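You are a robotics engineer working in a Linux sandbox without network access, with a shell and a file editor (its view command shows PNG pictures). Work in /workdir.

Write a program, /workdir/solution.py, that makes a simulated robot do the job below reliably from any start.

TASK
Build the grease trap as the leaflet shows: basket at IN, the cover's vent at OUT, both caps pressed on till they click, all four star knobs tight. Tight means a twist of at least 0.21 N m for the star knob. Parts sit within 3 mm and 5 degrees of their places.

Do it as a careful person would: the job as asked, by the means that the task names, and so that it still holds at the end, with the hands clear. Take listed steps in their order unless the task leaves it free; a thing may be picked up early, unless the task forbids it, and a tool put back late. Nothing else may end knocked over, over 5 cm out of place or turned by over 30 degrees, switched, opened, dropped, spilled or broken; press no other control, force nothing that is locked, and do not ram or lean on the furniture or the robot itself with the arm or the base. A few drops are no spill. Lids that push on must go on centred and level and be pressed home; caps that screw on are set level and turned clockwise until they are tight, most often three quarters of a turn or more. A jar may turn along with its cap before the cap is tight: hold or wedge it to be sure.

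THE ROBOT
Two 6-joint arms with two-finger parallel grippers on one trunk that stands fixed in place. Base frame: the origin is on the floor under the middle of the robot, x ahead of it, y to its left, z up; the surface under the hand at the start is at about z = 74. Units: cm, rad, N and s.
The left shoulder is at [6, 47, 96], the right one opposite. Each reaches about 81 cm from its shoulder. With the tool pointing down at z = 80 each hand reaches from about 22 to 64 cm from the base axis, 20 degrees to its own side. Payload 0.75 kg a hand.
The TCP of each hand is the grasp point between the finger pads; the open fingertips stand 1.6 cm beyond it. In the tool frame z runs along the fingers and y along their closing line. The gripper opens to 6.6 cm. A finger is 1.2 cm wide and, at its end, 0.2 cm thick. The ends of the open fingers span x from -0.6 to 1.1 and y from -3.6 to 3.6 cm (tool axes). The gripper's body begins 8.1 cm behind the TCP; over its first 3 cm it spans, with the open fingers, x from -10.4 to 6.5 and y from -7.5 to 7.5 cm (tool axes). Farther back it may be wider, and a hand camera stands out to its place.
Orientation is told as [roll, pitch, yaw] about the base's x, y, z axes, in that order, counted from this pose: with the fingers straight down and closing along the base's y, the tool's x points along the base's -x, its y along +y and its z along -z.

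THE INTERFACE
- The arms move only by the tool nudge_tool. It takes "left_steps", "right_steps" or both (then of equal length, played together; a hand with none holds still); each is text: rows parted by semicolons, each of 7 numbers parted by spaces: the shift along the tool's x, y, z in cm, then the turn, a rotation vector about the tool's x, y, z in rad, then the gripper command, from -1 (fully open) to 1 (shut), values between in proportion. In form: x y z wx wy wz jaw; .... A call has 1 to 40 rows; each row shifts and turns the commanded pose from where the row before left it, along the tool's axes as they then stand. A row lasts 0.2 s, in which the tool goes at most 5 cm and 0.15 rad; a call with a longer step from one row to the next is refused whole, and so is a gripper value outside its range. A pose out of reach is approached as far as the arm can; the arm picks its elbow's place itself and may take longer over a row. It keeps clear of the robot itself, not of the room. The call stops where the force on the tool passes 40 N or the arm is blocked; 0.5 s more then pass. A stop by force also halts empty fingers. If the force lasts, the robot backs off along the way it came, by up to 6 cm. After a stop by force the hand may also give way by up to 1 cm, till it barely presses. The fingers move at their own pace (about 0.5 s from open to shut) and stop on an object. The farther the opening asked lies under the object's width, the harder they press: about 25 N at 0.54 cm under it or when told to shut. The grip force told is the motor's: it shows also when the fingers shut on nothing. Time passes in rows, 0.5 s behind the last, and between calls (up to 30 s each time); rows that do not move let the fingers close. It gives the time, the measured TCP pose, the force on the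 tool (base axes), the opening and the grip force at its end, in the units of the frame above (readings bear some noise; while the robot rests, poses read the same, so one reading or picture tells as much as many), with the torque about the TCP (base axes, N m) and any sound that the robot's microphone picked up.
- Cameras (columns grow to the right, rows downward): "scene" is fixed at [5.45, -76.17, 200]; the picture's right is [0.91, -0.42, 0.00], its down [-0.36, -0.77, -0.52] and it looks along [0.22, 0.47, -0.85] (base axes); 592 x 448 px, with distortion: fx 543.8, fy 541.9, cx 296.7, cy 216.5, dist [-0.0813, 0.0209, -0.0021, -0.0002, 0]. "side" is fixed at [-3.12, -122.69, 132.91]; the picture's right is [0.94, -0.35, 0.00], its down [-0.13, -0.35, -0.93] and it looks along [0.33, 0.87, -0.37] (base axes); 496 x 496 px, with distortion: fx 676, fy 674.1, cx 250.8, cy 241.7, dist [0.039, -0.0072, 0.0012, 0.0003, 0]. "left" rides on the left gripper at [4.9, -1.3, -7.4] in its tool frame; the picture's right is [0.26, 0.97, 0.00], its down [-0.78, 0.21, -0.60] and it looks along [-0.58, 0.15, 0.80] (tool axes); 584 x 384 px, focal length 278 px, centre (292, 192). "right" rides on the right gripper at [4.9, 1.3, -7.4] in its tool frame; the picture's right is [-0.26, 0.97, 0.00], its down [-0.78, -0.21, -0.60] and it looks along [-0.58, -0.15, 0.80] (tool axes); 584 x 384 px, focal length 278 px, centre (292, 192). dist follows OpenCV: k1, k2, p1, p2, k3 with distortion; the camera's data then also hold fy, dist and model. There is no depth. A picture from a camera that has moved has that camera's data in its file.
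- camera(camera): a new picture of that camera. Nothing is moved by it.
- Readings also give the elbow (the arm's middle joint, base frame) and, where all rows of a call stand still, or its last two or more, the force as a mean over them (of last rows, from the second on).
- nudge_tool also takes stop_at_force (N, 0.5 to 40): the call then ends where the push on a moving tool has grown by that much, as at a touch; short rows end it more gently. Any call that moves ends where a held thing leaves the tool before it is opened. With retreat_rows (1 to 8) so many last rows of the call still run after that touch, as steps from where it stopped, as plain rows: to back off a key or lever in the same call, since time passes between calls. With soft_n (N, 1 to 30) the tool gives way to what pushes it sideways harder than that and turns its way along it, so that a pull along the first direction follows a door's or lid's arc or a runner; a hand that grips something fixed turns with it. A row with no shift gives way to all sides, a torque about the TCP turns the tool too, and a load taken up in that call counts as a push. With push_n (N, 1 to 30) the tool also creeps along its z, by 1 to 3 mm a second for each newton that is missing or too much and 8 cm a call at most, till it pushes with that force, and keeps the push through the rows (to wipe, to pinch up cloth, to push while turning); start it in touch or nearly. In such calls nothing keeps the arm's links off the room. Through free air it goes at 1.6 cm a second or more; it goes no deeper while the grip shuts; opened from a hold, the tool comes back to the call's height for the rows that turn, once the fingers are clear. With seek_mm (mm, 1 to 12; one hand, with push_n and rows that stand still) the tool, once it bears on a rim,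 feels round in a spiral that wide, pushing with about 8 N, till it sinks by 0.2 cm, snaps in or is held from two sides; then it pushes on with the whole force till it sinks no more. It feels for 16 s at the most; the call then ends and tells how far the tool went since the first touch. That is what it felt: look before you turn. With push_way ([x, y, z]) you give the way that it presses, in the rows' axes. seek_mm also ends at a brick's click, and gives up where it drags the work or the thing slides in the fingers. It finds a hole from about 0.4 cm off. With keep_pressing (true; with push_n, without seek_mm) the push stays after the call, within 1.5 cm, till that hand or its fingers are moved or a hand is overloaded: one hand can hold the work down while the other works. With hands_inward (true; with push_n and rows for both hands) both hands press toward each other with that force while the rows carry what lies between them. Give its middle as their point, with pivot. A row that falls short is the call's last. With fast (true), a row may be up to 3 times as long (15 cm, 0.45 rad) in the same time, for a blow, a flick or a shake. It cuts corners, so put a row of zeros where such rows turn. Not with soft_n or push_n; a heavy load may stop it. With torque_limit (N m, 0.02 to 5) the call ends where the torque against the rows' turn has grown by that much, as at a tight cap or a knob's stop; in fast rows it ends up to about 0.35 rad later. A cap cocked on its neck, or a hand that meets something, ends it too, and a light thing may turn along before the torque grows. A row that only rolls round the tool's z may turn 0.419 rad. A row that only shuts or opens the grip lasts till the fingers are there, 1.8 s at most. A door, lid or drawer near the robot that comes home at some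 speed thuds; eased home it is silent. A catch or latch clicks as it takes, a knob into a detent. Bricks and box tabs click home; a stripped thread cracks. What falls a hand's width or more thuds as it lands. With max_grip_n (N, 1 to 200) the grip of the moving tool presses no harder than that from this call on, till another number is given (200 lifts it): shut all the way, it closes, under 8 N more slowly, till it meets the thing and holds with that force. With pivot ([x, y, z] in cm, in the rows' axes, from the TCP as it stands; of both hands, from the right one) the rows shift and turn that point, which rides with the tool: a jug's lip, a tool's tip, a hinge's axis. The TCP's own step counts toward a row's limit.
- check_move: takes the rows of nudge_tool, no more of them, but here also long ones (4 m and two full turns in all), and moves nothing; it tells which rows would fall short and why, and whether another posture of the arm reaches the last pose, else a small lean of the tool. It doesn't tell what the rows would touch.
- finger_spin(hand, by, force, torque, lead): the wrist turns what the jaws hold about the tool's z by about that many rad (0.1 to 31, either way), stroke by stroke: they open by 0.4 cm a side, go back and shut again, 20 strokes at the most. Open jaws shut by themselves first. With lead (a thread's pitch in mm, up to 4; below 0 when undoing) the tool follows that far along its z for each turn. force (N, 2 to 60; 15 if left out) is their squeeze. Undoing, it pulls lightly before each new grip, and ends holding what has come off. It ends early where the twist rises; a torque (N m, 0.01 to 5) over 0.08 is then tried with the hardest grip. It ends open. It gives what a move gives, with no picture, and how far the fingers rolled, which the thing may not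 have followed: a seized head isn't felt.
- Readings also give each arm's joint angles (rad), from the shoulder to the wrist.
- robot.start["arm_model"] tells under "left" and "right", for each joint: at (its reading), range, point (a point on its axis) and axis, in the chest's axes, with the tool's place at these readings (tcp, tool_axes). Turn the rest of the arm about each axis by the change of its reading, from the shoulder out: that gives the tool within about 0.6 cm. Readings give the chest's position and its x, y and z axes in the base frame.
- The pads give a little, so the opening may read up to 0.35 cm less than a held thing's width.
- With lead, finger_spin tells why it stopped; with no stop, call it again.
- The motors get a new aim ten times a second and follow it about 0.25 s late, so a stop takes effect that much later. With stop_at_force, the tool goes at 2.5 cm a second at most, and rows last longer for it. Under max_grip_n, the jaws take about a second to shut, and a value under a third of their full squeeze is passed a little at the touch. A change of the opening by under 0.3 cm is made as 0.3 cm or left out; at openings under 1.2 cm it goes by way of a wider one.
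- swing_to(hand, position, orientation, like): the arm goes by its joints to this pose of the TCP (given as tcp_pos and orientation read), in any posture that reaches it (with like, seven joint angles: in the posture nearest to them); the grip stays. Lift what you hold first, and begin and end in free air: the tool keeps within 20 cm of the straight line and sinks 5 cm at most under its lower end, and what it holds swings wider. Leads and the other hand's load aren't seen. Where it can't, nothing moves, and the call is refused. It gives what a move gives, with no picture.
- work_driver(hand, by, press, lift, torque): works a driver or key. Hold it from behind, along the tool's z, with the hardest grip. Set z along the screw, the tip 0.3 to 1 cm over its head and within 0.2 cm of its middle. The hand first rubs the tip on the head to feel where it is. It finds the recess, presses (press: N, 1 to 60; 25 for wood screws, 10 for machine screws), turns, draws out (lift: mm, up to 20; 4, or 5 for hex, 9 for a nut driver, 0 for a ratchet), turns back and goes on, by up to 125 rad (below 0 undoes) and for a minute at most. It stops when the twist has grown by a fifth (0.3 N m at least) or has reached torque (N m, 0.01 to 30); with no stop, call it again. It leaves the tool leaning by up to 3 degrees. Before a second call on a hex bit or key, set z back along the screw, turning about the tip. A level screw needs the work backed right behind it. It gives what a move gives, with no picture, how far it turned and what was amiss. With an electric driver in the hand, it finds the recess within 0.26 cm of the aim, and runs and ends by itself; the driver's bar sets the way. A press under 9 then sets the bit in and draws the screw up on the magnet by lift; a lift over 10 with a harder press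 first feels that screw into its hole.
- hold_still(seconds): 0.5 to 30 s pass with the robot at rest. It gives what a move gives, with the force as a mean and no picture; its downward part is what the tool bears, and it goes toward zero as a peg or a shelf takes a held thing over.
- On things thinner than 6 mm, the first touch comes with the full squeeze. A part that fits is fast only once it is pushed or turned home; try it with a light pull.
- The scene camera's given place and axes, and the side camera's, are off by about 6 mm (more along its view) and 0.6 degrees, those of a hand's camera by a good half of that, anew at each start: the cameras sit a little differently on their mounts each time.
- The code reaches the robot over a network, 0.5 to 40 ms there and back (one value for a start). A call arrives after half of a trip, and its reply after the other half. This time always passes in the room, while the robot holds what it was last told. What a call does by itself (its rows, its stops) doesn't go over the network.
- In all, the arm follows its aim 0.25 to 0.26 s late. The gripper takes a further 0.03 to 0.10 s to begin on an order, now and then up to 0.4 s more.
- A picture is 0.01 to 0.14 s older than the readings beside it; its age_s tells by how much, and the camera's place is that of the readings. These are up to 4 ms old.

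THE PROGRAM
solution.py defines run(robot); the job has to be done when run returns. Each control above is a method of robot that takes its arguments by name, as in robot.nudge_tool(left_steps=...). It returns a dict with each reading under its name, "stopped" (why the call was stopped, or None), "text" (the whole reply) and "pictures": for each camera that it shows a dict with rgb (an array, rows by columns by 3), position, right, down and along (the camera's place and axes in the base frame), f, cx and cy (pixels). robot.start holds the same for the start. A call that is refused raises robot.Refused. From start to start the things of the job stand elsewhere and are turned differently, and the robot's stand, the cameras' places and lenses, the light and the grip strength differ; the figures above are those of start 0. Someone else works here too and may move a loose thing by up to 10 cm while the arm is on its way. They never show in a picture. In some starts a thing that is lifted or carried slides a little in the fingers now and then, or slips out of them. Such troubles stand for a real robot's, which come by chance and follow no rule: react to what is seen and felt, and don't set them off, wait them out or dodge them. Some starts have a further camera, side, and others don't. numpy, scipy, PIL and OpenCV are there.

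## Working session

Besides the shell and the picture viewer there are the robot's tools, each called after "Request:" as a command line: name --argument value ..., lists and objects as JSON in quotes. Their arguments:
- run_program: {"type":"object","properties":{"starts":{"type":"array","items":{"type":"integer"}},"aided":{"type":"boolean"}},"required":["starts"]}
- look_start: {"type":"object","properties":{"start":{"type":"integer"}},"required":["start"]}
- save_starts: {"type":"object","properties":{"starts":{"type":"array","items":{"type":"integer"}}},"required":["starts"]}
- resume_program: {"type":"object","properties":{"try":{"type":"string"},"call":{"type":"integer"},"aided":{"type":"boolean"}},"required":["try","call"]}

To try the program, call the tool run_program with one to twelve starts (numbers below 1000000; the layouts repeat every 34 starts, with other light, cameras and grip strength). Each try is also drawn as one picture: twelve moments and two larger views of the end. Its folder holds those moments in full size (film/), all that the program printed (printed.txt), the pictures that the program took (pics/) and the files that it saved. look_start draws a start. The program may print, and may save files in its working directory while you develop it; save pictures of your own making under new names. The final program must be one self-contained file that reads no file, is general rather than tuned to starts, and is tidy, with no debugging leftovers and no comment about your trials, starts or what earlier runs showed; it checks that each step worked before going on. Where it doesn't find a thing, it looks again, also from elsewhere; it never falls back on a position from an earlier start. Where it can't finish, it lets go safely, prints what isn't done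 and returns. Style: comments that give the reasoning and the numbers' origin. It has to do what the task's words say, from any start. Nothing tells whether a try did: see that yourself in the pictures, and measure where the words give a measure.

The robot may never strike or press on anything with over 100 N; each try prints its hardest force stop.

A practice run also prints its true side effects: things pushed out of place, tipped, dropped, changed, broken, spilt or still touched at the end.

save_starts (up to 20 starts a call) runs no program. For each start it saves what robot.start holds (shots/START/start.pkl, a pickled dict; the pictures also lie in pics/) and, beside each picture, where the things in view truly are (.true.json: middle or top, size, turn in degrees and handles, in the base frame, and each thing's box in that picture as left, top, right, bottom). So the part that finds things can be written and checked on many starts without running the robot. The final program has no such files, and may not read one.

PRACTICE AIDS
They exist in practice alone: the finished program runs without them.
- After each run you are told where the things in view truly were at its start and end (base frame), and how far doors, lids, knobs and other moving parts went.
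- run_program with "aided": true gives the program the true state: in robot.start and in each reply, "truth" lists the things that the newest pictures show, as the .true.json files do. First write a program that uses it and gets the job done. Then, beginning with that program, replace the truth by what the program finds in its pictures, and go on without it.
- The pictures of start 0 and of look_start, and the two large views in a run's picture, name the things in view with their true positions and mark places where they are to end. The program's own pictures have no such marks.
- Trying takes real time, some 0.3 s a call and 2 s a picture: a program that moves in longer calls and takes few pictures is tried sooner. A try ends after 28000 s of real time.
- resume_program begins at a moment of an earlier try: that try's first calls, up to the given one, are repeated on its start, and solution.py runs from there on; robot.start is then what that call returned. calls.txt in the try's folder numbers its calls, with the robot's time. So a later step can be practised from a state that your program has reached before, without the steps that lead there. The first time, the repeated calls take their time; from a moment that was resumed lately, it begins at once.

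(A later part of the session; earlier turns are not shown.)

```bash
cd /workdir; cat dev/m3_parts.py dev/m4_vision.py
```

```text
from m2_shape import *
# ======================================================================================
# The kit. All sizes were measured by fitting these shapes to close pictures of the parts.
# Each frame has z up when the part is built in, and x along the flow, from IN to OUT.
# ======================================================================================
BOTH = (-1, 1)
TABLE = 74.0
RIM = 12.8                                      # top of the tank's walls and flanges
FLOOR = 0.3                                     # the walls are as thick
SLOTS = (-4.0, -1.1, 1.8, 4.7)
CRADLE = -8.5
NOTCH = 12.85                                   # middle of the end walls
STUDS = [(x, y) for x in (-10.0, 10.0) for y in (-8.9, 8.9)]
STUD_TOP = 14.4
RISER = -3.25                                   # the tee's upright pipe, from its plate
VENT = 9.6
LID = 0.5                                       # thickness of the cover


def tank_shape():
    solids, lines = [box(-13, 13, -8, 8, 0, FLOOR), box(7.43, 11.8, -0.3, 0.3, FLOOR, 1.45)], []
    solids += [pipe(stud, 2, RIM, STUD_TOP - 0.05, 0.29) for stud in STUDS]
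    for s in BOTH:
        solids += [box(-13, 13, s * 7.7, s * 8, FLOOR, RIM), box(-13, 13, s * 8, s * 9.88, RIM - 0.4, RIM),
                   box(s * 12.7, s * 13, -7.7, 7.7, FLOOR, 7)]
        lines.append(((-13, s * 8, RIM), (13, s * 8, RIM)))        # the seam between wall and flange
        for u in BOTH:
            solids.append(prism([(u * 1.85, 7), (u * 7.7, 7), (u * 7.7, RIM), (u * 2.1, RIM), (u * 1.85, 12.4)],
                                0, s * 12.7, s * 13))
            for x in SLOTS:                                        # ribs, flared at the top
                a, b = x + u * 0.3, x + u * 0.55
                solids += [prism(outline, 1, s * 7.1, s * 7.7) for outline in (
                    [(FLOOR, a), (11.9, a), (11.9, b), (FLOOR, b)],
                    [(11.9, a), (12.66, a + u * 0.22), (12.66, a + u * 0.32), (11.9, b)])]
        lean = s * np.array([0, 0.62, 0.74, 0.3])                  # the cradle's walls form a funnel
        heights = (FLOOR, 1.95, 1.95, FLOOR)
        solids += [prism(list(zip(heights, CRADLE + s * 3.02 + lean)), 1, -4.03, 4.03),
                   prism(list(zip(s * 5.63 + lean, heights)), 0, CRADLE - 2.5, CRADLE + 2.5)]
    return Shape(solids, 0.8, lines)


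def basket_shape():
    solids = [box(-2.9, 2.9, -5.5, 5.5, 0, 0.25), box(-0.6, 0.6, -5.5, 5.5, 10.7, 11.8)]
    for s in BOTH:
        solids += [box(s * 2.65, s * 2.9, -5.5, 5.5, 0.25, 6), box(-2.65, 2.65, s * 5.25, s * 5.5, 0.25, 6),
                   box(-0.6, 0.6, s * 5.2, s * 5.5, 6, 10.7)]
    return Shape(solids, 0.4)


def plate_shape(low, high):
    """A baffle that is open between these heights."""
    solids = [box(-0.2, 0.2, s * 5.55, s * 7.55, low, high) for s in BOTH]
    solids += [box(-0.2, 0.2, -7.55, 7.55, a, b) for a, b in ((0, low), (high, 12.2)) if b > a]
    return Shape(solids, 0.4)


def fitting_shape(*inner):
    """A plate with a groove for the tank's wall and a stub outside (+x), and what it has inside."""
    cheeks = [prism([(0, s * 0.55), (6.4, s * 0.55), (6.4, s * 0.21), (0.5, s * 0.21), (0, s * 0.47)], 1, -2.6, 2.6)
              for s in BOTH]
    return Shape([box(-0.21, 0.21, -1.8, 1.8, 0.6, 6.4), *cheeks, pipe((0, 2.6), 0, 0.55, 2.6, 1.6, 1.38), *inner],
                 0.25)


def cover_shape():
    solids = [box(-13, 13, -9.9, 9.9, 0, LID), box(-4.45, 4.45, -0.68, 0.68, 3.0, 4.05),
              *(box(s * 3.05, s * 4.15, -0.6, 0.6, LID, 3.0) for s in BOTH),
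              pipe((VENT, 0), 2, LID, 0.85, 1.5), pipe((VENT, 0), 2, 0.85, 1.85, 1.02, 0.72)]
    label = [(-6.05, -6.53, LID), (6.05, -6.53, LID), (6.05, -3.5, LID), (-6.05, -3.5, LID)]
    return Shape(solids, 0.5, list(zip(label, np.roll(label, 1, 0))),
                 [(np.array([*stud, LID]), 2, 0.35) for stud in STUDS])


def knob_shape():
    lobes = np.array([(1.52, 0.14), (0.96, 0.56), (-0.96, 0.56), (-1.52, 0.14)])
    lobes = np.vstack([lobes, -lobes])
    solids = [prism(lobes @ rot(Z * k * np.pi / 3)[:2, :2], 2, 0.6, 1.6) for k in range(3)]
    return Shape(solids + [pipe((0, 0), 2, 0, 0.6, 0.8)], 0.15, rings=[(1.6 * Z, 2, 0.28)])


def rack_shape():
    """The board with the four plate slots and the two notched stands for the pipes."""
    solids = [box(-13, 13, -16, 16, 0, 0.8)]
    solids += [box(x + s * 0.4, x + s * 0.8, -0.5, 15.5, 0.8, 2.8) for x in RACK_SLOTS for s in BOTH]
    for x, notch, top in ((-8.0, 2.6, 6.3), (7.25, 6.4, 10.25)):
        solids.append(box(x - 0.15, x + 0.15, -12.4, -5.6, 0.8, notch))
        solids += [box(x - 0.15, x + 0.15, -9 + s * 1.85, -9 + s * 3.4, notch, top) for s in BOTH]
    return Shape(solids, 0.5)


RACK_SLOTS = (-10.55, -6.95, -3.35, 0.25)
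SHAPES = {
    "tank": tank_shape(),
    "basket": basket_shape(),
    "weir plate": plate_shape(7.15, 10.2),
    "scum plate": plate_shape(0, 3.5),
    "inlet pipe": fitting_shape(pipe((0, 2.6), 0, -2.6, -0.55, 1.6, 1.38)),
    "outlet tee": fitting_shape(pipe((0, 2.6), 0, -1.8, -0.55, 1.6), pipe((RISER, 0), 2, -4.8, 4.6, 1.6, 1.38)),
    "rodding cap": Shape([pipe((0, 0), 2, 0.7, 2.3, 1.83), pipe((0, 0), 2, 0, 0.7, 1.3)], 0.2),
    "cover": cover_shape(),
    "star knob": knob_shape(),
    "vent cap": Shape([pipe((0, 0), 2, 0, 1.6, 1.42)], 0.2, rings=[(0 * Z, 2, 1.05)]),
    "rack": rack_shape(),
    "board": Shape([box(-14, 14, -16, 16, 0, 0.8)], 0.8),
}
from m2_shape import *
# ======================================================================================
# Seeing: a shape's pose is found by laying its edges on the edges of a picture.
# ======================================================================================


class View:
    """One picture, free of distortion, with the pose of its camera (x right, y down, z along)."""

    def __init__(self, picture, pose=None):
        rgb = np.ascontiguousarray(picture["rgb"])
        self.f = np.array([picture["f"], picture.get("fy", picture["f"])])
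        self.centre = np.array([picture["cx"], picture["cy"]]) - 0.5      # pixel i spans i to i + 1
        if "dist" in picture:
            K = np.array([[self.f[0], 0, self.centre[0]], [0, self.f[1], self.centre[1]], [0, 0, 1]])
            rgb = cv2.undistort(rgb, K, np.array(picture["dist"], float))
        self.rgb = rgb.astype(np.float32)
        self.size = np.array(rgb.shape[1::-1])
        told = frame(np.c_[picture["right"], picture["down"], picture["along"]], picture["position"])
        self.pose = frame(rot(rotvec(told)), told[:3, 3]) if pose is None else pose
        self.free = np.ones(rgb.shape[:2], bool)        # False where the fingers are
        self.arm = self.colours = None
        # Colour gradients at twice the resolution, as a share of the brightness around them, so that
        # edges count alike in light and shade.
        fine = cv2.GaussianBlur(cv2.resize(self.rgb, None, fx=2, fy=2, interpolation=cv2.INTER_CUBIC), (0, 0), 1.2)
        gx, gy = (cv2.Sobel(fine, cv2.CV_32F, *d, ksize=1) for d in ((1, 0), (0, 1)))
        mean = np.full((1, 3), 1 / 3, np.float32)
        self.tensor = cv2.merge([cv2.transform(g, mean) for g in (gx * gx, gx * gy, gy * gy)])
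        self.light = cv2.GaussianBlur(cv2.transform(self.rgb, mean), (0, 0), 3) + 40

    def project(self, points):
        local = apply(inv(self.pose), points)
        return local[..., :2] / np.maximum(local[..., 2:], 0.5) * self.f + self.centre

    def rays(self, pixels):
        pixels = np.asarray(pixels, float)
        local = np.concatenate([(pixels - self.centre) / self.f, np.ones(pixels.shape[:-1] + (1,))], -1)
        return local @ self.pose[:3, :3].T

    def on_plane(self, pixels, z):
        rays = self.rays(pixels)
        return self.pose[:3, 3] + rays * (z - self.pose[2, 3]) / np.minimum(rays[..., 2:], -1e-3)

    def shows(self, pixels, rim=3):
        inside = ((pixels >= rim) & (pixels < self.size - 1 - rim)).all(-1)
        index = np.clip(np.rint(pixels), 0, self.size - 1).astype(int)
        return inside & self.free[index[..., 1], index[..., 0]]

    def silhouette(self, bodies):
        """The pixels that convex bodies cover, each given by its corners."""
        mask = np.zeros(self.free.shape, np.uint8)
        for corners in bodies:
            if ((corners - self.pose[:3, 3]) @ self.pose[:3, 2]).max() > 0.5:
                cv2.fillConvexPoly(mask, cv2.convexHull(np.rint(self.project(corners)).astype(np.int32)), 1)
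        return mask

    def blank(self, bodies, rim):
        self.free &= cv2.dilate(self.silhouette(bodies), np.ones((2 * rim + 1, 2 * rim + 1), np.uint8)) == 0

    def blank_balls(self, balls):
        depth = (balls[:, :3] - self.pose[:3, 3]) @ self.pose[:3, 2]
        free = self.free.astype(np.uint8)
        for ball, pixel, z in zip(balls, self.project(balls[:, :3]), depth):
            if z > ball[3] + 1:
                cv2.circle(free, np.rint(pixel).astype(int).tolist(), int(self.f[0] * ball[3] / z) + 2, 0, -1)
        self.free = free > 0

    def hidden(self, points, things, grow=0.0):
        """Which points lie behind one of the things, given as (shape, pose)."""
        eye = self.pose[:3, 3]
        rays = points - eye
        length = np.linalg.norm(rays, axis=1)
        hidden = np.zeros(len(points), bool)
        for shape, T in things:
            to = apply(T, shape.middle) - eye
            along = np.clip(rays @ to / length, 0, length)
            near = np.flatnonzero(~hidden & (to @ to - 2 * along * (rays @ to) / length + along ** 2
                                             < (shape.radius + abs(grow)) ** 2))
            if len(near):
                back = inv(T)
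                met = shape.entry(apply(back, eye), apply(back, points[near]), grow)
                hidden[near] = met < 1 - max(grow, 0) * 3 / length[near]
        return hidden

    def visible_edges(self, shape, T, others=()):
        """Indices into shape.edges of the samples that the picture should show."""
        points, tangents = shape.edges(apply(inv(T), self.pose[:3, 3]))
        points, tangents = apply(T, points), tangents @ T[:3, :3].T
        rays = points - self.pose[:3, 3]
        index = np.flatnonzero(self.shows(self.project(points)) & (rays @ self.pose[:3, 2] > 2)
                               & (np.abs((unit(rays) * tangents).sum(1)) < 0.97))
        index = index[~self.hidden(points[index], [(shape, T)], -0.012)]
        index = index[~self.hidden(points[index], others, 0.05)]
        return index, points[index], tangents[index]

    def normals(self, points, tangents):
        """Pixels of edge samples, their normals there, and the move along these for a cm in space."""
        pixels = self.project(points)
        along = unit(self.project(points + 0.01 * tangents) - pixels)
        normals = np.c_[along[:, 1], -along[:, 0]]
        depth = (points - self.pose[:3, 3]) @ self.pose[:3, 2]
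        local = np.c_[normals * self.f, -(normals * (pixels - self.centre)).sum(1)] / depth[:, None]
        return pixels, normals, local @ self.pose[:3, :3].T

    def peaks(self, pixels, normals, reach):
        """Edges of the picture that cross the normals: strength (0 to 1) and offset, per half pixel."""
        offsets = np.arange(-2 * reach - 1, 2 * reach + 2) / 2
        at = (pixels[:, None] + offsets[:, None] * normals[:, None]).astype(np.float32)
        side = np.c_[-normals[:, 1], normals[:, 0]].astype(np.float32)[:, None]
        tensor = sum(cv2.remap(self.tensor, 2 * (at + s * side) + 0.5, None, cv2.INTER_LINEAR)
                     for s in (-1.2, 0, 1.2)) / 3
        nx, ny = normals.T.astype(np.float32)
        across = (tensor * np.c_[nx * nx, 2 * nx * ny, ny * ny][:, None]).sum(2)
        lengthwise = tensor[..., 0] + tensor[..., 2] - across
        slope = np.sqrt(np.maximum(across, 0))
        before, here, after = slope[:, :-2], slope[:, 1:-1], slope[:, 2:]
        # A true edge runs the way the model's does; 4 % of the brightness per pixel counts as half sure.
        light = cv2.remap(self.light, at, None, cv2.INTER_LINEAR, borderMode=cv2.BORDER_REPLICATE)
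        clear = np.sqrt(np.maximum(across - 4 * lengthwise, 0)) / light
        clear = (clear * self.shows(at, 1))[:, 1:-1]
        strength = clear ** 2 / (clear ** 2 + 0.04 ** 2) * ((here >= before) & (here > after))
        between = np.clip(0.25 * (before - after) / np.minimum(before - 2 * here + after, -1e-6), -0.25, 0.25)
        return strength, offsets[1:-1] + between


def edge_samples(shape, T, views, others, most):
    """The visible edge samples in each view, and how far a step of the pose moves them across, in pixels."""
    samples = []
    for view in views:
        _, points, tangents = view.visible_edges(shape, T, others)
        if len(points) > most:
            keep = np.linspace(0, len(points) - 1, most).astype(int)
            points, tangents = points[keep], tangents[keep]
        if len(points):
            pixels, normals, slopes = view.normals(points, tangents)
            samples.append((view, pixels, normals, np.c_[slopes, np.cross(points - T[:3, 3], slopes)]))
    return samples


def search(shape, T, cov, views, others, starts, keep):
    """The best few poses within the spread cov about T.

    For steps this small every edge sample just slides along its normal, so the picture is read once, along
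    these normals, and many starting poses climb at the same time on ever less blurred copies of it."""
    samples = edge_samples(shape, T, views, others, 350)
    if not samples:
        return []
    J = np.vstack([s[3] for s in samples]).astype(np.float32)
    reach = int(np.clip(2.7 * np.percentile(np.sqrt(((J @ cov) * J).sum(1)), 85) + 3, 5, 60))
    strength = np.vstack([view.peaks(pixels, normals, reach)[0] for view, pixels, normals, _ in samples])
    offsets = (np.arange(strength.shape[1], dtype=np.float32) - 2 * reach) / 2
    rows = np.arange(len(J)) * strength.shape[1]
    JJ = (J[:, :, None] * J[:, None]).reshape(-1, 36)
    prior = np.linalg.inv(cov)
    steps = np.random.default_rng(0).standard_normal((starts, 6)) @ np.linalg.cholesky(cov).T
    steps[0] = 0
    for blur in np.geomspace(max(reach / 7, 1.3), 0.9, 4):
        kernel = np.exp(-0.5 * (np.arange(-int(6 * blur), int(6 * blur) + 1) / (2 * blur)) ** 2)[None]
        mass, pull = (cv2.filter2D(a, -1, kernel, borderType=cv2.BORDER_CONSTANT).ravel()
                      for a in (strength, strength * offsets))
        for _ in range(5):
            slide = steps.astype(np.float32) @ J.T
            at = rows + np.clip(np.rint(2 * slide + 2 * reach), 0, 4 * reach).astype(int)
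            near = np.maximum(mass[at], 0) * (np.abs(slide) < reach)
            weight = near / (near + 0.3) / (near + 0.3) / (6 * blur ** 2)
            A = (weight * near @ JJ).reshape(-1, 6, 6) + prior
            steps = np.linalg.solve(A, (weight * pull[at] @ J)[..., None])[..., 0]
    score = np.minimum(near, 1).sum(1) - 2 * ((steps @ prior) * steps).sum(1)
    best = []
    for k in np.argsort(-score):
        if all(np.percentile(np.abs(slide[k] - slide[j]), 85) > 2 for j in best):
            best.append(k)
            if len(best) == keep:
                break
    return [moved(T, steps[k]) for k in best]


def refine(shape, T, mean, cov, views, others):
    """Pull the shape's edges onto the nearest ones in the pictures, to a fraction of a pixel."""
    prior = np.linalg.inv(cov)
    for blurs in ((2.0, 1.6, 1.3, 1.0), (1.2, 0.9, 0.7, 0.7, 0.7)):
        samples = edge_samples(shape, T, views, others, 700)
        if not samples:
            return None
        J = np.vstack([s[3] for s in samples])
        strength, offsets = (np.vstack(a) for a in zip(*(v.peaks(p, n, 5) for v, p, n, _ in samples)))
        step, home = np.zeros(6), step_to(T, mean)
        for blur in blurs:
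            near = strength * np.exp(-0.5 * ((offsets - (J @ step)[:, None]) / blur) ** 2)
            mass = near.sum(1)
            # Samples of one edge err together, so each counts as if it were off by 1.2 pixels.
            weight = 1 / (mass + 0.2) / 1.2 ** 2
            info = (J * (weight * mass)[:, None]).T @ J
            step = np.linalg.solve(info + prior, J.T @ (weight * (near * offsets).sum(1)) + prior @ home)
        T = moved(T, step)
    off = step_to(mean, T)
    share = np.minimum(mass, 1).mean()
    return SimpleNamespace(pose=T, info=info, cov=np.linalg.inv(info + prior), share=share, count=len(J),
                           score=len(J) * (share - 0.25) - off @ prior @ off)


def fit(shape, T, cov, views, others=(), starts=48, keep=3):
    """The pose of a shape that is expected at T with the spread cov. `share` of its edges were found."""
    best = None
    for rough in search(shape, T, cov, views, others, starts, keep) if starts else [T]:
        found = refine(shape, rough, T, cov, views, others)
        if found and (best is None or found.score > best.score):
            best = found
    return best
```

```bash
cd /workdir; cat dev/m5_arm.py dev/m6_calib.py
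```

```text
from m4_vision import *
from m3_parts import *
# ======================================================================================
# The arms. Lengths and ranges are those of robot.start["arm_model"], the hand's from its pictures.
# ======================================================================================
DOWN = np.diag([-1.0, 1.0, -1.0])               # the tool's axes at orientation [0, 0, 0]
UPPER_ARM, FOREARM, HAND, KINK = 30.58, 30.0, 20.0, 0.1958
# The joints: waist, shoulder, elbow, forearm roll, wrist pitch, hand roll. The limits keep clear of the stops,
# of the stretched elbow and of the straight wrist, where small moves of the tool need large ones of the joints.
LOWEST = np.array([-2.0, -1.6, KINK + 0.40, -2.3, 0.22, -2.92])
HIGHEST = np.array([2.4, 1.14, 2.85, 2.3, 2.08, 2.92])
# Friction holds each joint this far (rad) behind its aim, as seen in slow moves to and fro.
PLAY = np.array([5.0, 11.8, 6.8, 2.3, 2.0, 4.5]) / 1000
OPEN = 6.6


def chain(side, q):
    """The tool's pose, and a point on and the way of each joint's axis; side is 1 for right, -1 for left."""
    waist = rot(Z * side * q[0])
    shoulder = np.array([6, -47 * side, 96.0])
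    elbow = shoulder + waist @ [UPPER_ARM * np.sin(q[1] + KINK), 0, UPPER_ARM * np.cos(q[1] + KINK)]
    forearm = waist @ rot(Y * (q[1] + q[2])) @ rot(Z * side * q[3])
    wrist = elbow + FOREARM * forearm[:, 2]
    hand = forearm @ rot(Y * q[4]) @ rot(Z * side * q[5])
    axes = [side * Z, waist[:, 1], waist[:, 1], side * forearm[:, 2], forearm[:, 1], side * hand[:, 2]]
    return (frame(hand, wrist + HAND * hand[:, 2]), np.array([shoulder, shoulder, elbow, wrist, wrist, wrist]),
            np.array(axes))


def angles(side, T):
    """Joint angles, elbow up, for tool poses (..., 4, 4); beyond reach the elbow comes out straight."""
    wrist = T[..., :3, 3] - HAND * T[..., :3, 2] - [6, -47 * side, 96]
    length = np.linalg.norm(wrist, axis=-1)
    waist = np.arctan2(wrist[..., 1], wrist[..., 0])
    lean = np.arctan2(np.hypot(wrist[..., 0], wrist[..., 1]), wrist[..., 2])
    upper, fore = (np.arccos(np.clip((a * a + length ** 2 - b * b) / (2 * a * length), -1, 1))
                   for a, b in ((UPPER_ARM, FOREARM), (FOREARM, UPPER_ARM)))
    c, s = np.cos(waist)[..., None], np.sin(waist)[..., None]
    out, across, up = c * T[..., 0, :3] + s * T[..., 1, :3], c * T[..., 1, :3] - s * T[..., 0, :3], T[..., 2, :3]
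    c, s = np.cos(lean + fore)[..., None], np.sin(lean + fore)[..., None]
    under, along = c * out - s * up, s * out + c * up
    return np.stack([side * waist, lean - upper - KINK, upper + fore + KINK,
                     side * np.arctan2(across[..., 2], under[..., 2]), np.arccos(np.clip(along[..., 2], -1, 1)),
                     side * np.arctan2(along[..., 1], -along[..., 0])], -1)


def finger_outline(side, opening, z, x0, x1, inner, outer):
    return [(x, side * (opening / 2 + y), z) for x, y in ((x1, inner), (x1, outer), (x0, outer), (x0, inner))]


# Cross sections of a finger: z, x from and to, and its inner and outer face counted from the pad.
FINGER = ((1.59, -0.03, 0.98, 0, 0.11), (-3.0, -1.7, 1.85, 0.457, 2.24), (-4.3, -2.3, 2.4, 0.55, 2.95),
          (-6.6, -2.65, 2.65, 0.7, 2.95))


def finger_solids(opening):
    return [Solid(finger_outline(s, opening, *a), finger_outline(s, opening, *b), drawn=False)
            for s in BOTH for a, b in zip(FINGER, FINGER[1:])]


def finger_tips(opening):
    """The tapered ends of the fingers, by which a hand's camera finds its own place on the hand."""
    solids = finger_solids(opening)[::3]
    return Shape(solids, 0.15, [line for s in solids for line in (*zip(*s.ends), s.ends[0][[0, 3]])])


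def finger_balls():
    """The shut fingers as balls (x, y, z, radius), as wide at their ends as the pads are."""
    balls, z = [], 1.5
    sections = np.array(FINGER)[::-1].T
    while z > -7.5:
        x0, x1, inner, outer = (np.interp(z, sections[0], column) for column in sections[1:])
        x0, x1, r = min(x0, -0.6), max(x1, 1.1), max(outer - inner, 0.2) / 2
        balls += [(x, s * (inner + r), z, r) for s in BOTH
                  for x in np.linspace(x0 + r, x1 - r, int((x1 - x0) / max(2 * r, 0.45)) + 1)]
        z -= max(1.5 * r, 0.35)
    return np.array(balls)


FINGER_BALLS = finger_balls()
# Behind the fingers: their rail, the camera, the bracket opposite it, and the wrist.
BODY_BALLS = np.array([(x, y, -10.0, 2.1) for x in (-1.3, 1.3) for y in np.linspace(-5.6, 5.6, 5)]
                      + [(4.7, y, z, 2.1) for y in (-1.5, 1.5) for z in (-8.4, -11.0)]
                      + [(x, y, -11.0, 2.9) for x in (-7.7, -4.5) for y in (-2.2, 2.2)]
                      + [(0, 0, z, 4.0) for z in (-13.5, -17.0, -20.5)])


def hand_balls(opening):
    return np.vstack([FINGER_BALLS + np.outer(np.sign(FINGER_BALLS[:, 1]), [0, opening / 2, 0, 0]), BODY_BALLS])


def placed(balls, poses):
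    """Balls at each of these poses: (..., balls, 4)."""
    points = balls[:, :3] @ np.swapaxes(poses[..., :3, :3], -1, -2) + poses[..., None, :3, 3]
    return np.concatenate([points, np.broadcast_to(balls[:, 3:], points.shape[:-1] + (1,))], -1)


# Ways of looking: straight down and from up to 60 degrees aside, each in 16 rolls.
GAZES = np.array([frame(rot(lean * DEG * rot(Z * way) @ X) @ DOWN @ rot(Z * roll))
                  for lean, ways in ((0, 1), (15, 6), (30, 12), (45, 16), (60, 16))
                  for way in np.arange(ways) * 2 * np.pi / ways for roll in np.arange(16) * np.pi / 8])


class Arm:
    """One arm. The motors' readings are off by a few degrees, but by the same few all through a run:
    with `offsets` added they give the true joint angles `q` and the true pose `tool`."""

    def __init__(self, robot, name):
        self.robot, self.name, self.side = robot, name, 1 if name == "right" else -1
        self.shoulder = np.array([6, -47 * self.side, 96.0])
        self.offsets, self.calibrated = np.zeros(6), False
        self.lag = np.zeros(6)                  # how far each joint's aim is ahead of the joint
        self.jaw = OPEN                         # the opening asked for
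        self.held = self.hold = None            # the thing in the fingers, and its pose in the tool's frame
        self.note(robot.start)
        self.told_mount = inv(self.read) @ View(robot.start["pictures"][name]).pose
        self.mount = self.told_mount

    def note(self, reply):
        self.reply = reply
        orientation = Rotation.from_euler("xyz", reply[self.name + "_orientation"]).as_matrix()
        self.read = frame(orientation @ DOWN, reply[self.name + "_tcp_pos"])
        self.opening = reply[self.name + "_opening"]
        self.force = np.array(reply[self.name + "_ft_force"])

    @property
    def q(self):
        return angles(self.side, self.read) + self.offsets

    @property
    def tool(self):
        return chain(self.side, self.q)[0]

    def joints(self, T):
        return angles(self.side, T)

    def margin(self, T):
        """How far (rad) the joints are from their limits at these poses; below 0 they are out of reach."""
        q = self.joints(T) - self.offsets
        return np.minimum(q - LOWEST, HIGHEST - q).min(-1)

    def viewpoints(self, spot, distance):
        """Tool poses in reach that show the spot between the fingertips, 11 degrees above the picture's middle."""
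        poses = shift(spot) @ GAZES @ shift(-distance * Z) @ turn(-0.2 * X) @ inv(self.mount)
        return poses[self.margin(poses) > 0.1]

    def balls(self, path):
        """The arm and what it holds, as balls, at each of these postures."""
        hand = hand_balls(self.opening if self.held else max(self.opening, self.jaw))
        if self.held:
            hand = np.vstack([hand, placed(self.held.kind.balls, self.hold)])
        tools, points, _ = zip(*(chain(self.side, q) for q in path))
        shares = np.linspace(0, 1, 5, endpoint=False)[:, None]
        links = [np.vstack([a + shares * (b - a) for a, b in (p[1:3], p[2:4])]) for p in points]
        return np.concatenate([placed(hand, np.array(tools)), np.pad(links, ((0, 0), (0, 0), (0, 1)),
                                                                     constant_values=4.0)], 1)

    def picture(self):
        picture = self.robot.camera(camera=self.name)["pictures"][self.name]
        view = View(picture)
        self.read = view.pose @ inv(self.told_mount)
        view.arm, view.read, view.opening = self, self.read, self.opening
        self.pose_view(view)
        return view

    def pose_view(self, view):
        """Give a picture of this arm its true camera pose, and blank out the fingers."""
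        view.tool = chain(self.side, angles(self.side, view.read) + self.offsets)[0]
        view.pose = view.tool @ self.mount
        view.free[:] = True
        view.blank([apply(view.tool, solid.corners) for solid in finger_solids(view.opening)], 3)

    def send(self, rows, **options):
        """Rows of shift and turn, at most 40 to a call, till one is stopped."""
        jaw = 1 - 2 * self.jaw / OPEN
        lines = [" ".join(f"{v:.5f}" for v in (*row, jaw)) for row in rows]
        for k in range(0, len(lines), 40):
            self.note(self.robot.nudge_tool(**{self.name + "_steps": ";".join(lines[k:k + 40])}, **options))
            if self.reply["stopped"]:
                return False
        return True

    def follow(self, path, pace=3.0, rest=1, **options):
        """Go through joint angles at `pace` cm a row. Each joint's aim leads by the play on the side it moves
        to; so the tool arrives within about a millimetre instead of a centimetre. False if it was stopped."""
        start = self.q
        path = np.array([start, *path])
        lags, last = [self.lag], start
        for q in path[1:]:
            moves = np.abs(q - last) > 0.0008           # half a step of the encoders
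            lags.append(np.where(moves, np.sign(q - last) * PLAY, lags[-1]))
            last = np.where(moves, q, last)
        aims = path - self.offsets + lags
        # Time the rows by the larger of the tool's way and turn; the last ones slow down, so nothing overshoots.
        poses = [chain(self.side, q)[0] for q in aims]
        gaps = [max(norm(b[:3, 3] - a[:3, 3]) / pace, norm(rotvec(inv(a) @ b)) / (0.045 * pace), 1e-6)
                for a, b in zip(poses, poses[1:])]
        times = np.r_[0, np.cumsum(gaps)]
        ends = [t for t in (0.45, times[-1] - 0.6, times[-1] - 0.15) if 0 < t < times[-1] > 1.2] + [times[-1]]
        if times[-1] > 1.2:
            ends = [*np.linspace(ends[0], ends[1], int(ends[1] - ends[0]) + 2), *ends[2:]]
        rows, pose = [], poses[0]
        for t in ends:
            aim = chain(self.side, [np.interp(t, times, column) for column in aims.T])[0]
            step = inv(pose) @ aim
            parts = int(max(norm(step[:3, 3]) / 4.9, norm(rotvec(step)) / 0.148)) + 1
            spin = rotvec(step) / parts
            rows += [np.r_[rot(-k * spin) @ step[:3, 3] / parts, spin] for k in range(parts)]
            pose = aim
        done = self.send(rows + [np.zeros(6)] * rest, **options)
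        # A joint that has not stirred has taken up only as much play as its aim has moved.
        stuck = (np.abs(self.q - start) < 0.002) & (np.abs(path - start).max(0) < 0.02)
        self.lag = np.clip(lags[-1] + stuck * (path[-1] - self.q), -PLAY, PLAY) if done else np.zeros(6)
        return done

    def line(self, *poses):
        """Joint angles along straight lines from the tool's pose through these."""
        return self.joints(lines_through(self.tool, *poses))

    def move(self, *poses, **options):
        return self.follow(self.line(*poses), **options)

    def settle(self, T, within=0.08, point=(0, 0, 0)):
        """Correct the pose till this point of the tool is within so many cm of its place."""
        for _ in range(4):
            if norm(apply(self.tool, point) - apply(T, point)) < within and norm(rotvec(inv(T) @ self.tool)) < 0.01:
                break
            self.follow([self.joints(T)], pace=1.0)

    def grip(self, opening):
        self.jaw = opening
        self.send([np.zeros(6)] * 2)


def lines_through(*poses, every=1.5):
    """Poses along straight lines through these, the first left out."""
    out = []
    for A, B in zip(poses, poses[1:]):
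        step = step_to(A, B)
        n = int(max(norm(step[:3]) / every, norm(step[3:]) / (0.07 * every))) + 1
        out += [moved(A, step * (k + 1) / n) for k in range(n)]
    return np.array(out)
from m5_arm import *
# ======================================================================================
# Calibration: what the motors' readings are off by, from how things at rest look out of several postures.
# ======================================================================================


def loosened(info, floor):
    """Information that is nowhere surer than the covariance `floor` allows."""
    return info @ np.linalg.inv(np.eye(6) + floor @ info)


class Calibration:
    """Least squares over both arms' joint offsets and camera mounts and the poses of some landmarks."""

    def __init__(self, arms):
        self.arms, self.marks, self.sightings = arms, [], []
        self.mounts = []
        for arm in arms:
            # The camera sees its own fingers, and so where it truly sits on the hand.
            view = View(arm.robot.start["pictures"][arm.name], arm.told_mount)
            found = fit(finger_tips(arm.opening), np.eye(4), spread(0.35, 0.35, 0.35, 0.35), [view])
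            arm.mount = inv(found.pose) @ arm.told_mount
            self.mounts.append((arm.mount, np.linalg.inv(found.cov + spread(0.03, 0.03, 0.1, 0.1))))
        self.solve()

    def add_mark(self, shape, pose, cov):
        self.marks.append(SimpleNamespace(shape=shape, pose=pose, first=pose, sure=np.linalg.inv(cov)))
        self.solve()
        return self.marks[-1]

    def slopes(self, view, mark):
        """The camera's pose, and how each unknown moves the landmark as this camera places it."""
        arm, at = view.arm, mark.pose[:3, 3]
        tool, points, axes = chain(arm.side, angles(arm.side, view.read) + arm.offsets)
        camera, R = tool @ arm.mount, tool[:3, :3]
        J = np.zeros((6, 24 + 6 * len(self.marks)))
        k, m = 12 * self.arms.index(arm), 24 + 6 * [other is mark for other in self.marks].index(True)
        J[:, k:k + 6] = np.c_[np.cross(axes, at - points), axes].T
        J[:3, k + 6:k + 9] = R
        J[:, k + 9:k + 12] = np.c_[np.cross(R.T, at - camera[:3, 3]), R.T].T
        J[:, m:m + 6] = -np.eye(6)
        return camera, J

    def solve(self):
        for _ in range(4):
            priors = []
            for arm, (mount, sure) in zip(self.arms, self.mounts):
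                priors += [(np.diag(1 / (np.array([2, 2, 2, 3, 3, 3]) * DEG) ** 2), -arm.offsets),
                           (sure, step_to(arm.mount, mount))]
            priors += [(mark.sure, step_to(mark.pose, mark.first)) for mark in self.marks]
            A, b = block_diag(*(sure for sure, _ in priors)), np.concatenate([sure @ off for sure, off in priors])
            for seen in self.sightings:
                camera, J = self.slopes(seen, seen.mark)
                off, sure = step_to(camera @ seen.pose, seen.mark.pose), in_axes(seen.sure, camera)
                sure = sure / (1 + seen.doubt / 20)         # a wrong fit soon counts for little
                seen.doubt = off @ in_axes(seen.sure, camera) @ off
                A, b = A + J.T @ sure @ J, b + J.T @ sure @ off
            self.cov = np.linalg.inv(A)
            steps = iter((self.cov @ b).reshape(-1, 6))
            for arm in self.arms:
                arm.offsets, arm.mount = arm.offsets + next(steps), moved(arm.mount, next(steps))
            for mark in self.marks:
                mark.pose = moved(mark.pose, next(steps))

    def look_for(self, mark, view, others=()):
        """Fit a landmark within what is still unknown."""
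        view.arm.pose_view(view)
        J = self.slopes(view, mark)[1]
        cov = J @ self.cov @ J.T + spread(0.15, 0.15, 0.3, 0.3)
        return fit(mark.shape, mark.pose, cov, [view], others, starts=200 if cov[0, 0] + cov[1, 1] > 2 else 48)

    def add(self, mark, view, found):
        back = inv(view.pose)
        # The arm's model itself is good to about half a millimetre and a tenth of a degree.
        sure = in_axes(loosened(found.info, spread(0.05, 0.05, 0.1, 0.1)), back)
        self.sightings.append(SimpleNamespace(mark=mark, arm=view.arm, read=view.read, pose=back @ found.pose,
                                              sure=sure, doubt=0.0))
        self.solve()
```

```bash
cd /workdir; cat dev/m7_find.py dev/m8_world.py
```

```text
from m6_calib import *
# ======================================================================================
# Finding: a part's colour tells where it is, its outline how it lies, its edges the exact pose.
# ======================================================================================


def rest_poses(shape, turns):
    """The ways in which a shape with this many like sides can lie on the plane z = 0."""
    grid = shape.middle + shape.half * np.random.default_rng(0).uniform(-1, 1, (20000, 3))
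    weight = grid[shape.depth(grid) > 0].mean(0)
    planes = ConvexHull(shape.corners).equations
    heights = -(planes[:, :3] @ weight + planes[:, 3])
    downs, poses = [], []
    for k in np.argsort(heights):
        down = planes[k, :3]
        # It stays on a face if its centre of weight is over that face, or all but.
        if ((planes[:, :3] @ (weight + heights[k] * down) + planes[:, 3]).max() < 0.02
                and all(down @ rot(Z * n * 2 * np.pi / turns) @ d < 0.97 for d in downs for n in range(turns))):
            downs.append(down)
            axis = unit(np.cross(down, -Z)) if abs(down[2]) < 0.9999 else X
            poses.append(frame(rot(axis * np.arccos(np.clip(-down[2], -1, 1))), -planes[k, 3] * Z))
    return poses


class Kind:
    """What a sort of thing looks like. It is the same after 1 / turns of a turn about its z."""

    def __init__(self, name, colour, turns, tumbles=True, painted=None):
        self.name, self.colour, self.turns, self.shape = name, colour, turns, SHAPES[name]
        self.rests = rest_poses(self.shape, turns) if tumbles else [np.eye(4)]
        self.bodies = [solid.corners for solid in self.shape.solids]
        self.painted = painted or self.bodies
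        points = self.shape.points
        self.balls = np.pad(points[np.unique(np.floor(points / 1.2), axis=0, return_index=True)[1]], ((0, 0), (0, 1)))


def rack_slot(k):
    return shift(RACK_SLOTS[k], 7.5, 0.8)


RACK_STAND = shift(-8.0, -9.0, 2.0)
PLATES = ("weir plate", "weir plate", "scum plate", "scum plate")       # as they come in the rack
SHAPES["full rack"] = Shape(SHAPES["rack"].solids + [Solid(*(apply(rack_slot(k), end) for end in solid.ends))
                                                     for k, name in enumerate(PLATES)
                                                     for solid in SHAPES[name].solids], 0.7)
KINDS = {kind.name: kind for kind in (
    Kind("tank", "blue", 1, False, [solid.corners for solid in (box(-13, 13, -8, 8, 0, RIM),
                                                                 box(-13, 13, -9.9, 9.9, RIM - 0.4, RIM))]),
    Kind("cover", "blue", 1, False),
    Kind("full rack", "yellow", 1, False, [solid.corners for solid in SHAPES["full rack"].solids[-6:]]),
    Kind("rack", "plywood", 1, False), Kind("board", "plywood", 2, False),
    Kind("basket", "orange", 2), Kind("weir plate", "pale", 2), Kind("scum plate", "yellow", 2),
    Kind("inlet pipe", "grey", 2), Kind("outlet tee", "dark", 1), Kind("star knob", "dark", 6),
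    Kind("rodding cap", "red", 12), Kind("vent cap", "green", 12))}


def in_work_area(points):
    """The hands reach no farther; the leaflet and the box of cloths with their like colours lie beyond."""
    return (points[..., 0] > 20) & (points[..., 0] < 77) & (np.abs(points[..., 1]) < 72)


def colours(view):
    """Masks by colour ratios, which neither shade nor exposure changes. The limits lie midway between the
    kit's colours; the greys are told from the table's wood as this picture shows it."""
    r, g, b = np.log(cv2.GaussianBlur(view.rgb, (0, 0), 0.8) + 10).transpose(2, 0, 1)
    red, blue, warm, value = r - g, b - g, r - b, view.rgb.mean(2)
    masks = {"blue": binary_fill_holes(warm < -0.2),            # tank and cover bear white labels
             "green": (red < -0.2) & (blue < -0.2), "red": (red > 0.5) & (blue > -0.35 * red),
             "orange": (red > 0.33) & (blue < -0.3 * red) & (blue > -1.9 * red),
             "yellow": (red > 0) & (blue < -0.5) & (blue < -2.3 * red)}
    spots = view.on_plane(np.indices(value.shape)[::-1].transpose(1, 2, 0), TABLE)
    wood = view.free & in_work_area(spots) & (warm > 0.15) & (warm < 0.65) & (red > 0) & (value > 60)
    tone, light = (np.percentile(warm[wood], 40), np.percentile(value[wood], 60)) if wood.any() else (0.25, 180)
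    wood &= (warm > 0.62 * tone) & (value > 0.6 * light)
    wood = cv2.morphologyEx(wood.astype(np.uint8), cv2.MORPH_OPEN, np.ones((5, 5), np.uint8))
    table = np.zeros_like(wood)                 # the floor beyond it is grey as well
    if wood.any():
        cv2.fillConvexPoly(table, cv2.convexHull(cv2.findNonZero(wood)), 1)
        masks["plywood"] = (wood > 0) & (cv2.blur(blue, (5, 5)) < np.percentile(blue[wood > 0], 75) - 0.07)
    masks["table"] = table > 0
    plain = masks["table"] & (warm > -0.2) & (red > -0.2) & (red < 0.3)
    masks["grey"] = plain & ((warm < 0.45 * tone) | (warm < 0.9 * tone) & (value < 0.58 * light))
    masks["dark"], masks["pale"] = masks["grey"] & (value < 0.8 * light), masks["grey"] & (value > 0.6 * light)
    return masks


class Outlines:
    """Where a picture has a kind's colour, and where it would if the thing were there."""

    def __init__(self, view, kind, others):
        self.view, self.kind = view, kind
        if view.colours is None:
            view.colours = colours(view)
        solids = [apply(T, solid.corners) for shape, T in others for solid in shape.solids
                  if np.ptp(solid.corners, axis=0)[:2].min() < 27]         # things lie on the boards, not behind
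        self.known = view.free & (cv2.dilate(view.silhouette(solids), np.ones((5, 5), np.uint8)) == 0)
        if kind.colour in ("dark", "grey", "pale"):
            self.known &= view.colours["table"]
        self.mask = self.known & view.colours.get(kind.colour, False)

    def match(self, T):
        """The share of the outline at T that can be seen, and how well this and the colour cover each other."""
        outline = self.view.silhouette([apply(T, corners) for corners in self.kind.painted])
        rim = 2 * int(0.2 * np.sqrt(outline.sum())) + 1
        around = cv2.dilate(outline, np.ones((rim, rim), np.uint8)) > 0
        seen = self.known & (outline > 0)
        return seen.sum() / max(outline.sum(), 1), (seen & self.mask).sum() / max((seen | around & self.mask).sum(), 1)

    def guesses(self, near=None):
        """For each patch of colour, the poses at rest whose outlines match it best."""
        view, kind = self.view, self.kind
        corners = np.vstack(kind.painted)
        middle, radius = (corners.min(0) + corners.max(0)) / 2, norm(np.ptp(corners, axis=0)) / 2
        floor = TABLE + (0.0 if kind.name in ("tank", "full rack", "rack", "board") else 0.4)
        rests = [(n, turn(Z * yaw) @ rest) for n, rest in enumerate(kind.rests)
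                 for yaw in np.arange(0, 2 * np.pi / (kind.turns if abs(rest[2, 2]) > 0.99 else 1) - 0.01, np.pi / 12)]
        joined = cv2.dilate(self.mask.astype(np.uint8), np.ones((31, 31) if kind.colour == "plywood" else (3, 3)))
        count, labels, stats, centres = cv2.connectedComponentsWithStats(joined)
        for k in 1 + np.argsort(-stats[1:, cv2.CC_STAT_AREA]):
            spot = view.on_plane(centres[k], floor + apply(kind.rests[0], middle)[2])
            size = radius * view.f[0] / ((spot - view.pose[:3, 3]) @ view.pose[:3, 2])
            blob = self.mask & (labels == k)
            if (not in_work_area(spot) or not 0.25 * size ** 2 < blob.sum() < 9 * size ** 2 or size < 5
                    or near is not None and norm(spot[:2] - near[:2]) > radius + 2):
                continue
            # Patch and outlines are drawn at a scale that makes the thing 40 pixels across.
            scale = 20 / size
            warp = np.c_[scale * np.eye(2), 48 - scale * centres[k]]
            patch, known = (cv2.warpAffine(cv2.GaussianBlur(a.astype(np.float32), (0, 0), 0.4 / scale), warp, (97, 97))
                            for a in (blob, self.known))
            scored = []
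            for n, rest in rests:
                height = floor + apply(rest, middle)[2]
                at = view.on_plane(centres[k], height) - rest[:3, :3] @ middle
                outline = np.zeros((61, 61), np.uint8)
                for body in kind.painted:
                    pixels = (view.project(body @ rest[:3, :3].T + at) - centres[k]) * scale + 30
                    cv2.fillConvexPoly(outline, cv2.convexHull(np.rint(16 * pixels).astype(np.int32)), 1, shift=4)
                both, seen = (cv2.matchTemplate(a, outline.astype(np.float32), cv2.TM_CCORR) for a in (patch, known))
                overlaps = both / (seen + patch.sum() - both + 0.1 * (outline.sum() - seen))
                for _ in range(4 if blob.sum() > 1.15 * outline.sum() / scale ** 2 else 1):     # two things as one patch
                    _, overlap, _, best = cv2.minMaxLoc(overlaps)
                    cv2.circle(overlaps, best, 4, 0, -1)
                    at = view.on_plane(centres[k] + (np.array(best) - 18) / scale, height) - rest[:3, :3] @ middle
                    scored.append((overlap, n, frame(rest[:3, :3], at)))
            scored.sort(key=lambda entry: -entry[0])
            room = [10] if len(kind.rests) == 1 else [2] * len(kind.rests)
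            for overlap, n, T in scored:
                if room[n] and overlap > max(0.3, 0.78 * scored[0][0]):
                    room[n] -= 1
                    yield T


def find(kind, views, others, near=None, hint=None):
    """The best fit of a thing of this kind, none of the others, that the first view shows; or None.
    `near` limits the search to that place, and `hint` is a pose to try besides those at rest."""
    view, best = views[0], None
    outlines = Outlines(view, kind, others)
    cov = spread(0.3 + 0.05 * kind.shape.radius, 0.4, 7 if len(kind.rests) > 1 else 1, 7)
    if view.arm is None:
        cov = cov + spread(0.8, 0.5, 0.7, 0)
    elif not view.arm.calibrated:
        cov = cov + spread(2, 2, 4, 0)
    for T in [*([] if hint is None else [hint]), *outlines.guesses(near)]:
        found = fit(kind.shape, T, cov, views, others, keep=2)
        if found and found.count > 25:
            seen, overlap = outlines.match(found.pose)
            # A small round part looks much the same from all sides; it is more likely to stand than to lie.
            found.merit = found.share * overlap ** 0.5 * min(seen / 0.6, 1) * (1 if tilt_of(found.pose) < 0.5 else 0.87)
            if found.share > 0.35 and seen > 0.35 and overlap > 0.35 and (best is None or found.merit > best.merit):
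                best = found
    return best
from m7_find import *
# ======================================================================================
# The world: where everything is, how to look at it, and how to get there without touching anything.
# ======================================================================================
PARKED = np.array([-0.9, -0.35, 2.0, 0, 1.3, 0])        # beside the table, out of the other arm's way
FARTHEST = 80.0                                         # the leaflet and the box of cloths stand beyond this x


class Setback(Exception):
    """A step went wrong in a way that another try may mend."""


class Thing:
    def __init__(self, name, pose):
        self.name, self.kind, self.shape, self.pose = name, KINDS[name], SHAPES[name], pose
        self.seat = None                        # its pose in the tank's frame, once it is built in

    @property
    def middle(self):
        return apply(self.pose, self.shape.middle)


class World:
    def __init__(self, robot):
        self.robot = robot
        self.arms = self.left, self.right = Arm(robot, "left"), Arm(robot, "right")
        self.calibration = Calibration(self.arms)
        self.things, self.tank = [], None
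        self.floor = TABLE + 18                 # till all has been seen, stay well above the tank's height

    def other(self, arm):
        return self.right if arm is self.left else self.left

    def named(self, *names):
        return [thing for thing in self.things if thing.name in names]

    def others(self, *without):
        """Shapes and poses of the things, but for these."""
        for arm in self.arms:
            if arm.held:
                arm.held.pose = arm.tool @ arm.hold
        return [(thing.shape, thing.pose) for thing in self.things if thing not in without]

    def set_tank(self, pose):
        self.tank.pose = pose
        for thing in self.things:
            if thing.seat is not None:
                thing.pose = pose @ thing.seat

    # ---- keeping clear ----

    def gaps(self, balls, things, floor=None):
        """How far each ball stays from the table and from these things, told up to 3 cm."""
        points, radii = balls[..., :3].reshape(-1, 3), balls[..., 3].ravel()
        gaps = np.minimum(points[:, 2] - radii - (self.floor if floor is None else floor), 3.0)
        for shape, T in things:
            local = apply(inv(T), points)
            near = np.flatnonzero((np.abs(local - shape.middle) - shape.half).max(1) - radii < gaps)
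            gaps[near] = np.minimum(gaps[near], -shape.depth(local[near]) - radii[near])
        return gaps.reshape(balls.shape[:-1])

    def room(self, arm, path):
        """The least gap at each posture. The other arm is given 2 cm more than the things."""
        balls, partner = arm.balls(path), self.other(arm)
        gaps = self.gaps(balls, self.others(arm.held)).min(1)
        return np.minimum(gaps, between(balls, partner.balls([partner.q])[0]) - 2)

    def route(self, arm, goal):
        """A free way by the joints to this posture, rising as little as it has to at either end; or None."""
        def raised(q, height):
            T = shift(height * Z) @ chain(arm.side, q)[0]
            inward = unit((arm.shoulder - T[:3, 3]) * [1, 1, 0])
            poses = np.array([shift(cm * inward) @ T for cm in range(25)])
            return arm.joints(poses[np.argmax(arm.margin(poses) > 0)]) if height else q

        start, best = arm.q, (-1.0, None)
        for up, down in sorted(product((0, 4, 8, 13, 19), repeat=2), key=sum):
            corners = [start, raised(start, up), raised(goal, down), goal]
            path = np.vstack([start, *(np.linspace(a, b, int(np.abs((b - a) * [55, 55, 45, 20, 20, 8]).max() / 1.5) + 2)[1:]
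                                       for a, b in zip(corners, corners[1:]))])
            balls = arm.balls(path)
            way = np.r_[0, np.cumsum(np.linalg.norm(np.diff(balls[..., :3], axis=0), axis=2).max(1))]
            gaps = self.room(arm, path)
            # The arm cuts corners by about 1 cm, so ask for 2.2; the ends may be tighter, and open up from there.
            needs = np.minimum(2.2, np.minimum(min(gaps[0], 0.7 * gaps[0]) + 0.08 * way,
                                               min(gaps[-1], 0.7 * gaps[-1]) + 0.08 * (way[-1] - way)))
            out = balls[..., 0].max(1)
            spare = min((gaps - needs).min(), max(FARTHEST, out[0] + 1, out[-1] + 1) - out.max())
            if spare > -0.05:
                return path[1:]
            if spare > best[0] and gaps[1:-1].min() > min(0.2, gaps[0], gaps[-1]):
                best = spare, path[1:]
        return best[1]

    def go(self, arm, goal):
        """Take the arm to a posture or a pose of its tool."""
        goal = arm.joints(goal) if goal.ndim == 2 else goal
        path = self.route(arm, goal)
        if path is None and np.abs(self.other(arm).q - PARKED).max() > 0.2 and not self.other(arm).held:
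            self.go(self.other(arm), PARKED)
            path = self.route(arm, goal)
        if path is None:
            raise Setback(f"no free way for the {arm.name} arm")
        if not arm.follow(path, pace=3.0 if arm.held else 4.0):
            raise Setback(f"the {arm.name} arm was stopped: {arm.reply['stopped']}")

    # ---- looking ----

    def picture(self, arm):
        view, partner = arm.picture(), self.other(arm)
        balls = partner.balls([partner.q])[0]
        view.blank_balls(balls[balls[:, 3] > 0] + [0, 0, 0, 0.15])
        return view

    def look(self, arm, spot, distance, cost, target=None, keep_off=None):
        """Go to the free viewpoint with the least cost(ways of looking, postures), and take a picture."""
        poses = arm.viewpoints(spot, distance)
        eyes, postures = (poses @ arm.mount)[:, :3, 3], arm.joints(poses)
        costs = cost(unit(spot - eyes), postures) + 0.25 * (np.abs(postures - arm.q) * [1, 1, 1, 1, 1, 0.4]).max(1)
        costs += np.maximum(np.abs(postures[:, 3]) - 1.2, 0)            # the camera's cable side stays up
        for shape, T in self.others(target, self.other(arm).held):
            costs += 2 * (shape.entry(apply(inv(T), spot), apply(inv(T), eyes)) < 1)
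        arm.jaw = OPEN
        for k in np.argsort(costs)[:150]:
            if (self.room(arm, postures[[k]])[0] > 2.0 and arm.balls(postures[[k]])[..., 0].max() < FARTHEST - 4
                    and (keep_off is None or between(arm.balls(postures[[k]]), keep_off)[0] > 4.5)):
                self.go(arm, postures[k])
                return self.picture(arm)
        raise Setback(f"the {arm.name} hand has no place to look from")

    def look_down(self, arm, spot, distance, target=None, unlike=None):
        """Look from above, or from 30 degrees aside of an earlier view, which tells the distance."""
        def cost(ways, _):
            lean = np.arccos(-ways[:, 2])
            if unlike is None:
                return lean
            return 0.6 * lean + 2 * np.maximum(0.55 - np.arccos(np.clip(ways @ unit(spot - unlike.pose[:3, 3]), -1, 1)), 0)
        return self.look(arm, spot, distance, cost, target)

    def sweep(self, arms, around):
        """Pictures of the table by these arms, beginning with the parts of it that lie nearest to a point."""
        spots = [(arm, np.array([x, -arm.side * y, TABLE + 1])) for arm in arms
                 for x in (38, 60) for y in (3, 26, 50)]
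        for arm, spot in sorted(spots, key=lambda entry: norm(entry[1] - around)):
            self.make_way(arm, spot)
            yield self.look_down(arm, spot, 40)

    def make_way(self, arm, spot):
        """Park the other arm if it is about this spot."""
        partner = self.other(arm)
        if not partner.held and norm((partner.tool[:3, 3] - spot)[:2]) < 42:
            self.go(partner, PARKED)

    # ---- the first look round ----

    def calibrate(self):
        """Find the tank, and let both arms look at it out of six postures that differ as much as they can."""
        for arm in self.arms:
            arm.follow(np.linspace(arm.q, PARKED, 12)[1:], pace=4.5)
        middle = np.array([48, 0, TABLE + 7])
        scene = View(self.robot.camera(camera="scene")["pictures"]["scene"])
        for view in concat([scene], self.sweep(self.arms, middle)):
            found = find(KINDS["tank"], [view], [])
            if found and found.share > 0.4:
                break
        else:
            raise Setback("the tank is nowhere to be seen")
        mark = self.calibration.add_mark(SHAPES["tank"], level(found.pose), spread(2.5, 0.15, 0.1, 4))
        for arm in self.arms:
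            used, seen = [], 0
            self.go(self.other(arm), PARKED)
            while seen < 6:
                def cost(ways, postures):
                    apart = [np.linalg.norm((postures - q) * [2, 2, 2, 1, 1.5, 0.7], axis=1) for q in used]
                    return np.arccos(-ways[:, 2]) - (np.min(apart, 0) if used else 0) + (np.abs(postures[:, 5]) > 2.2)

                view = self.look(arm, apply(mark.pose, 7 * Z), 37, cost)
                used.append(arm.q)
                found = self.calibration.look_for(mark, view)
                if len(self.calibration.sightings) < 2:             # from afar IN and OUT look alike
                    flipped = SimpleNamespace(**vars(mark))
                    mark.pose = mark.first = mark.pose @ turn(np.pi * Z)
                    other = self.calibration.look_for(mark, view)
                    if other and found and other.score > found.score and not self.calibration.sightings:
                        found = other
                    else:
                        mark.pose, mark.first = flipped.pose, flipped.first
                if found and found.share > 0.36:
                    self.calibration.add(mark, view, found)
                    seen += 1
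                elif found := find(KINDS["tank"], [view], []):      # it has been moved
                    mark = self.calibration.add_mark(SHAPES["tank"], level(found.pose), spread(2.5, 0.15, 0.1, 4))
                if len(used) > 14:
                    raise Setback(f"the {arm.name} camera does not make out the tank")
            arm.calibrated = True
        self.tank = Thing("tank", mark.pose)
        self.things = [self.tank]

    def survey(self, arm, names):
        """Look over this arm's side of the table till one thing has been found for each name."""
        views, names = [], list(names)
        for view in self.sweep([arm], np.array([45, -40 * arm.side, TABLE])):
            views.append(view)
            if len(views) < 4:
                continue
            for name in list(names):
                others = self.others()
                fits = [find(KINDS[name], [v], others) for v in views]
                for found in sorted(filter(None, fits), key=lambda f: -f.merit):
                    found = fit(SHAPES[name], found.pose, spread(0.5, 0.5, 6, 5), views, others)
                    if found.share > 0.38:
                        self.add(name, found.pose, views)
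                        names.remove(name)
                        break
            if not names:
                break
        return names

    def add(self, name, pose, views):
        if name != "full rack":
            self.things.append(Thing(name, level(pose) if name == "board" else pose))
            return
        rack = level(pose)
        new = [Thing("inlet pipe", rack @ RACK_STAND), *(Thing(n, rack @ rack_slot(k)) for k, n in enumerate(PLATES))]
        self.things += [Thing("rack", rack), *new]


def between(balls, fixed):
    """For each set of balls, its least gap to the fixed ones. The fingers' many small balls are thinned out."""
    balls, fixed = (b[..., (b.reshape(-1, *b.shape[-2:])[0, :, 3] > 1) | (np.arange(b.shape[-2]) % 5 == 0), :]
                    for b in (balls, fixed))
    apart = np.linalg.norm(balls[..., None, :3] - fixed[:, :3], axis=-1) - balls[..., None, 3] - fixed[:, 3]
    return apart.min((-1, -2))


def level(T):
    """The nearest pose that stands on the table."""
    return flat(T[0, 3], T[1, 3], TABLE, yaw_of(T))
```

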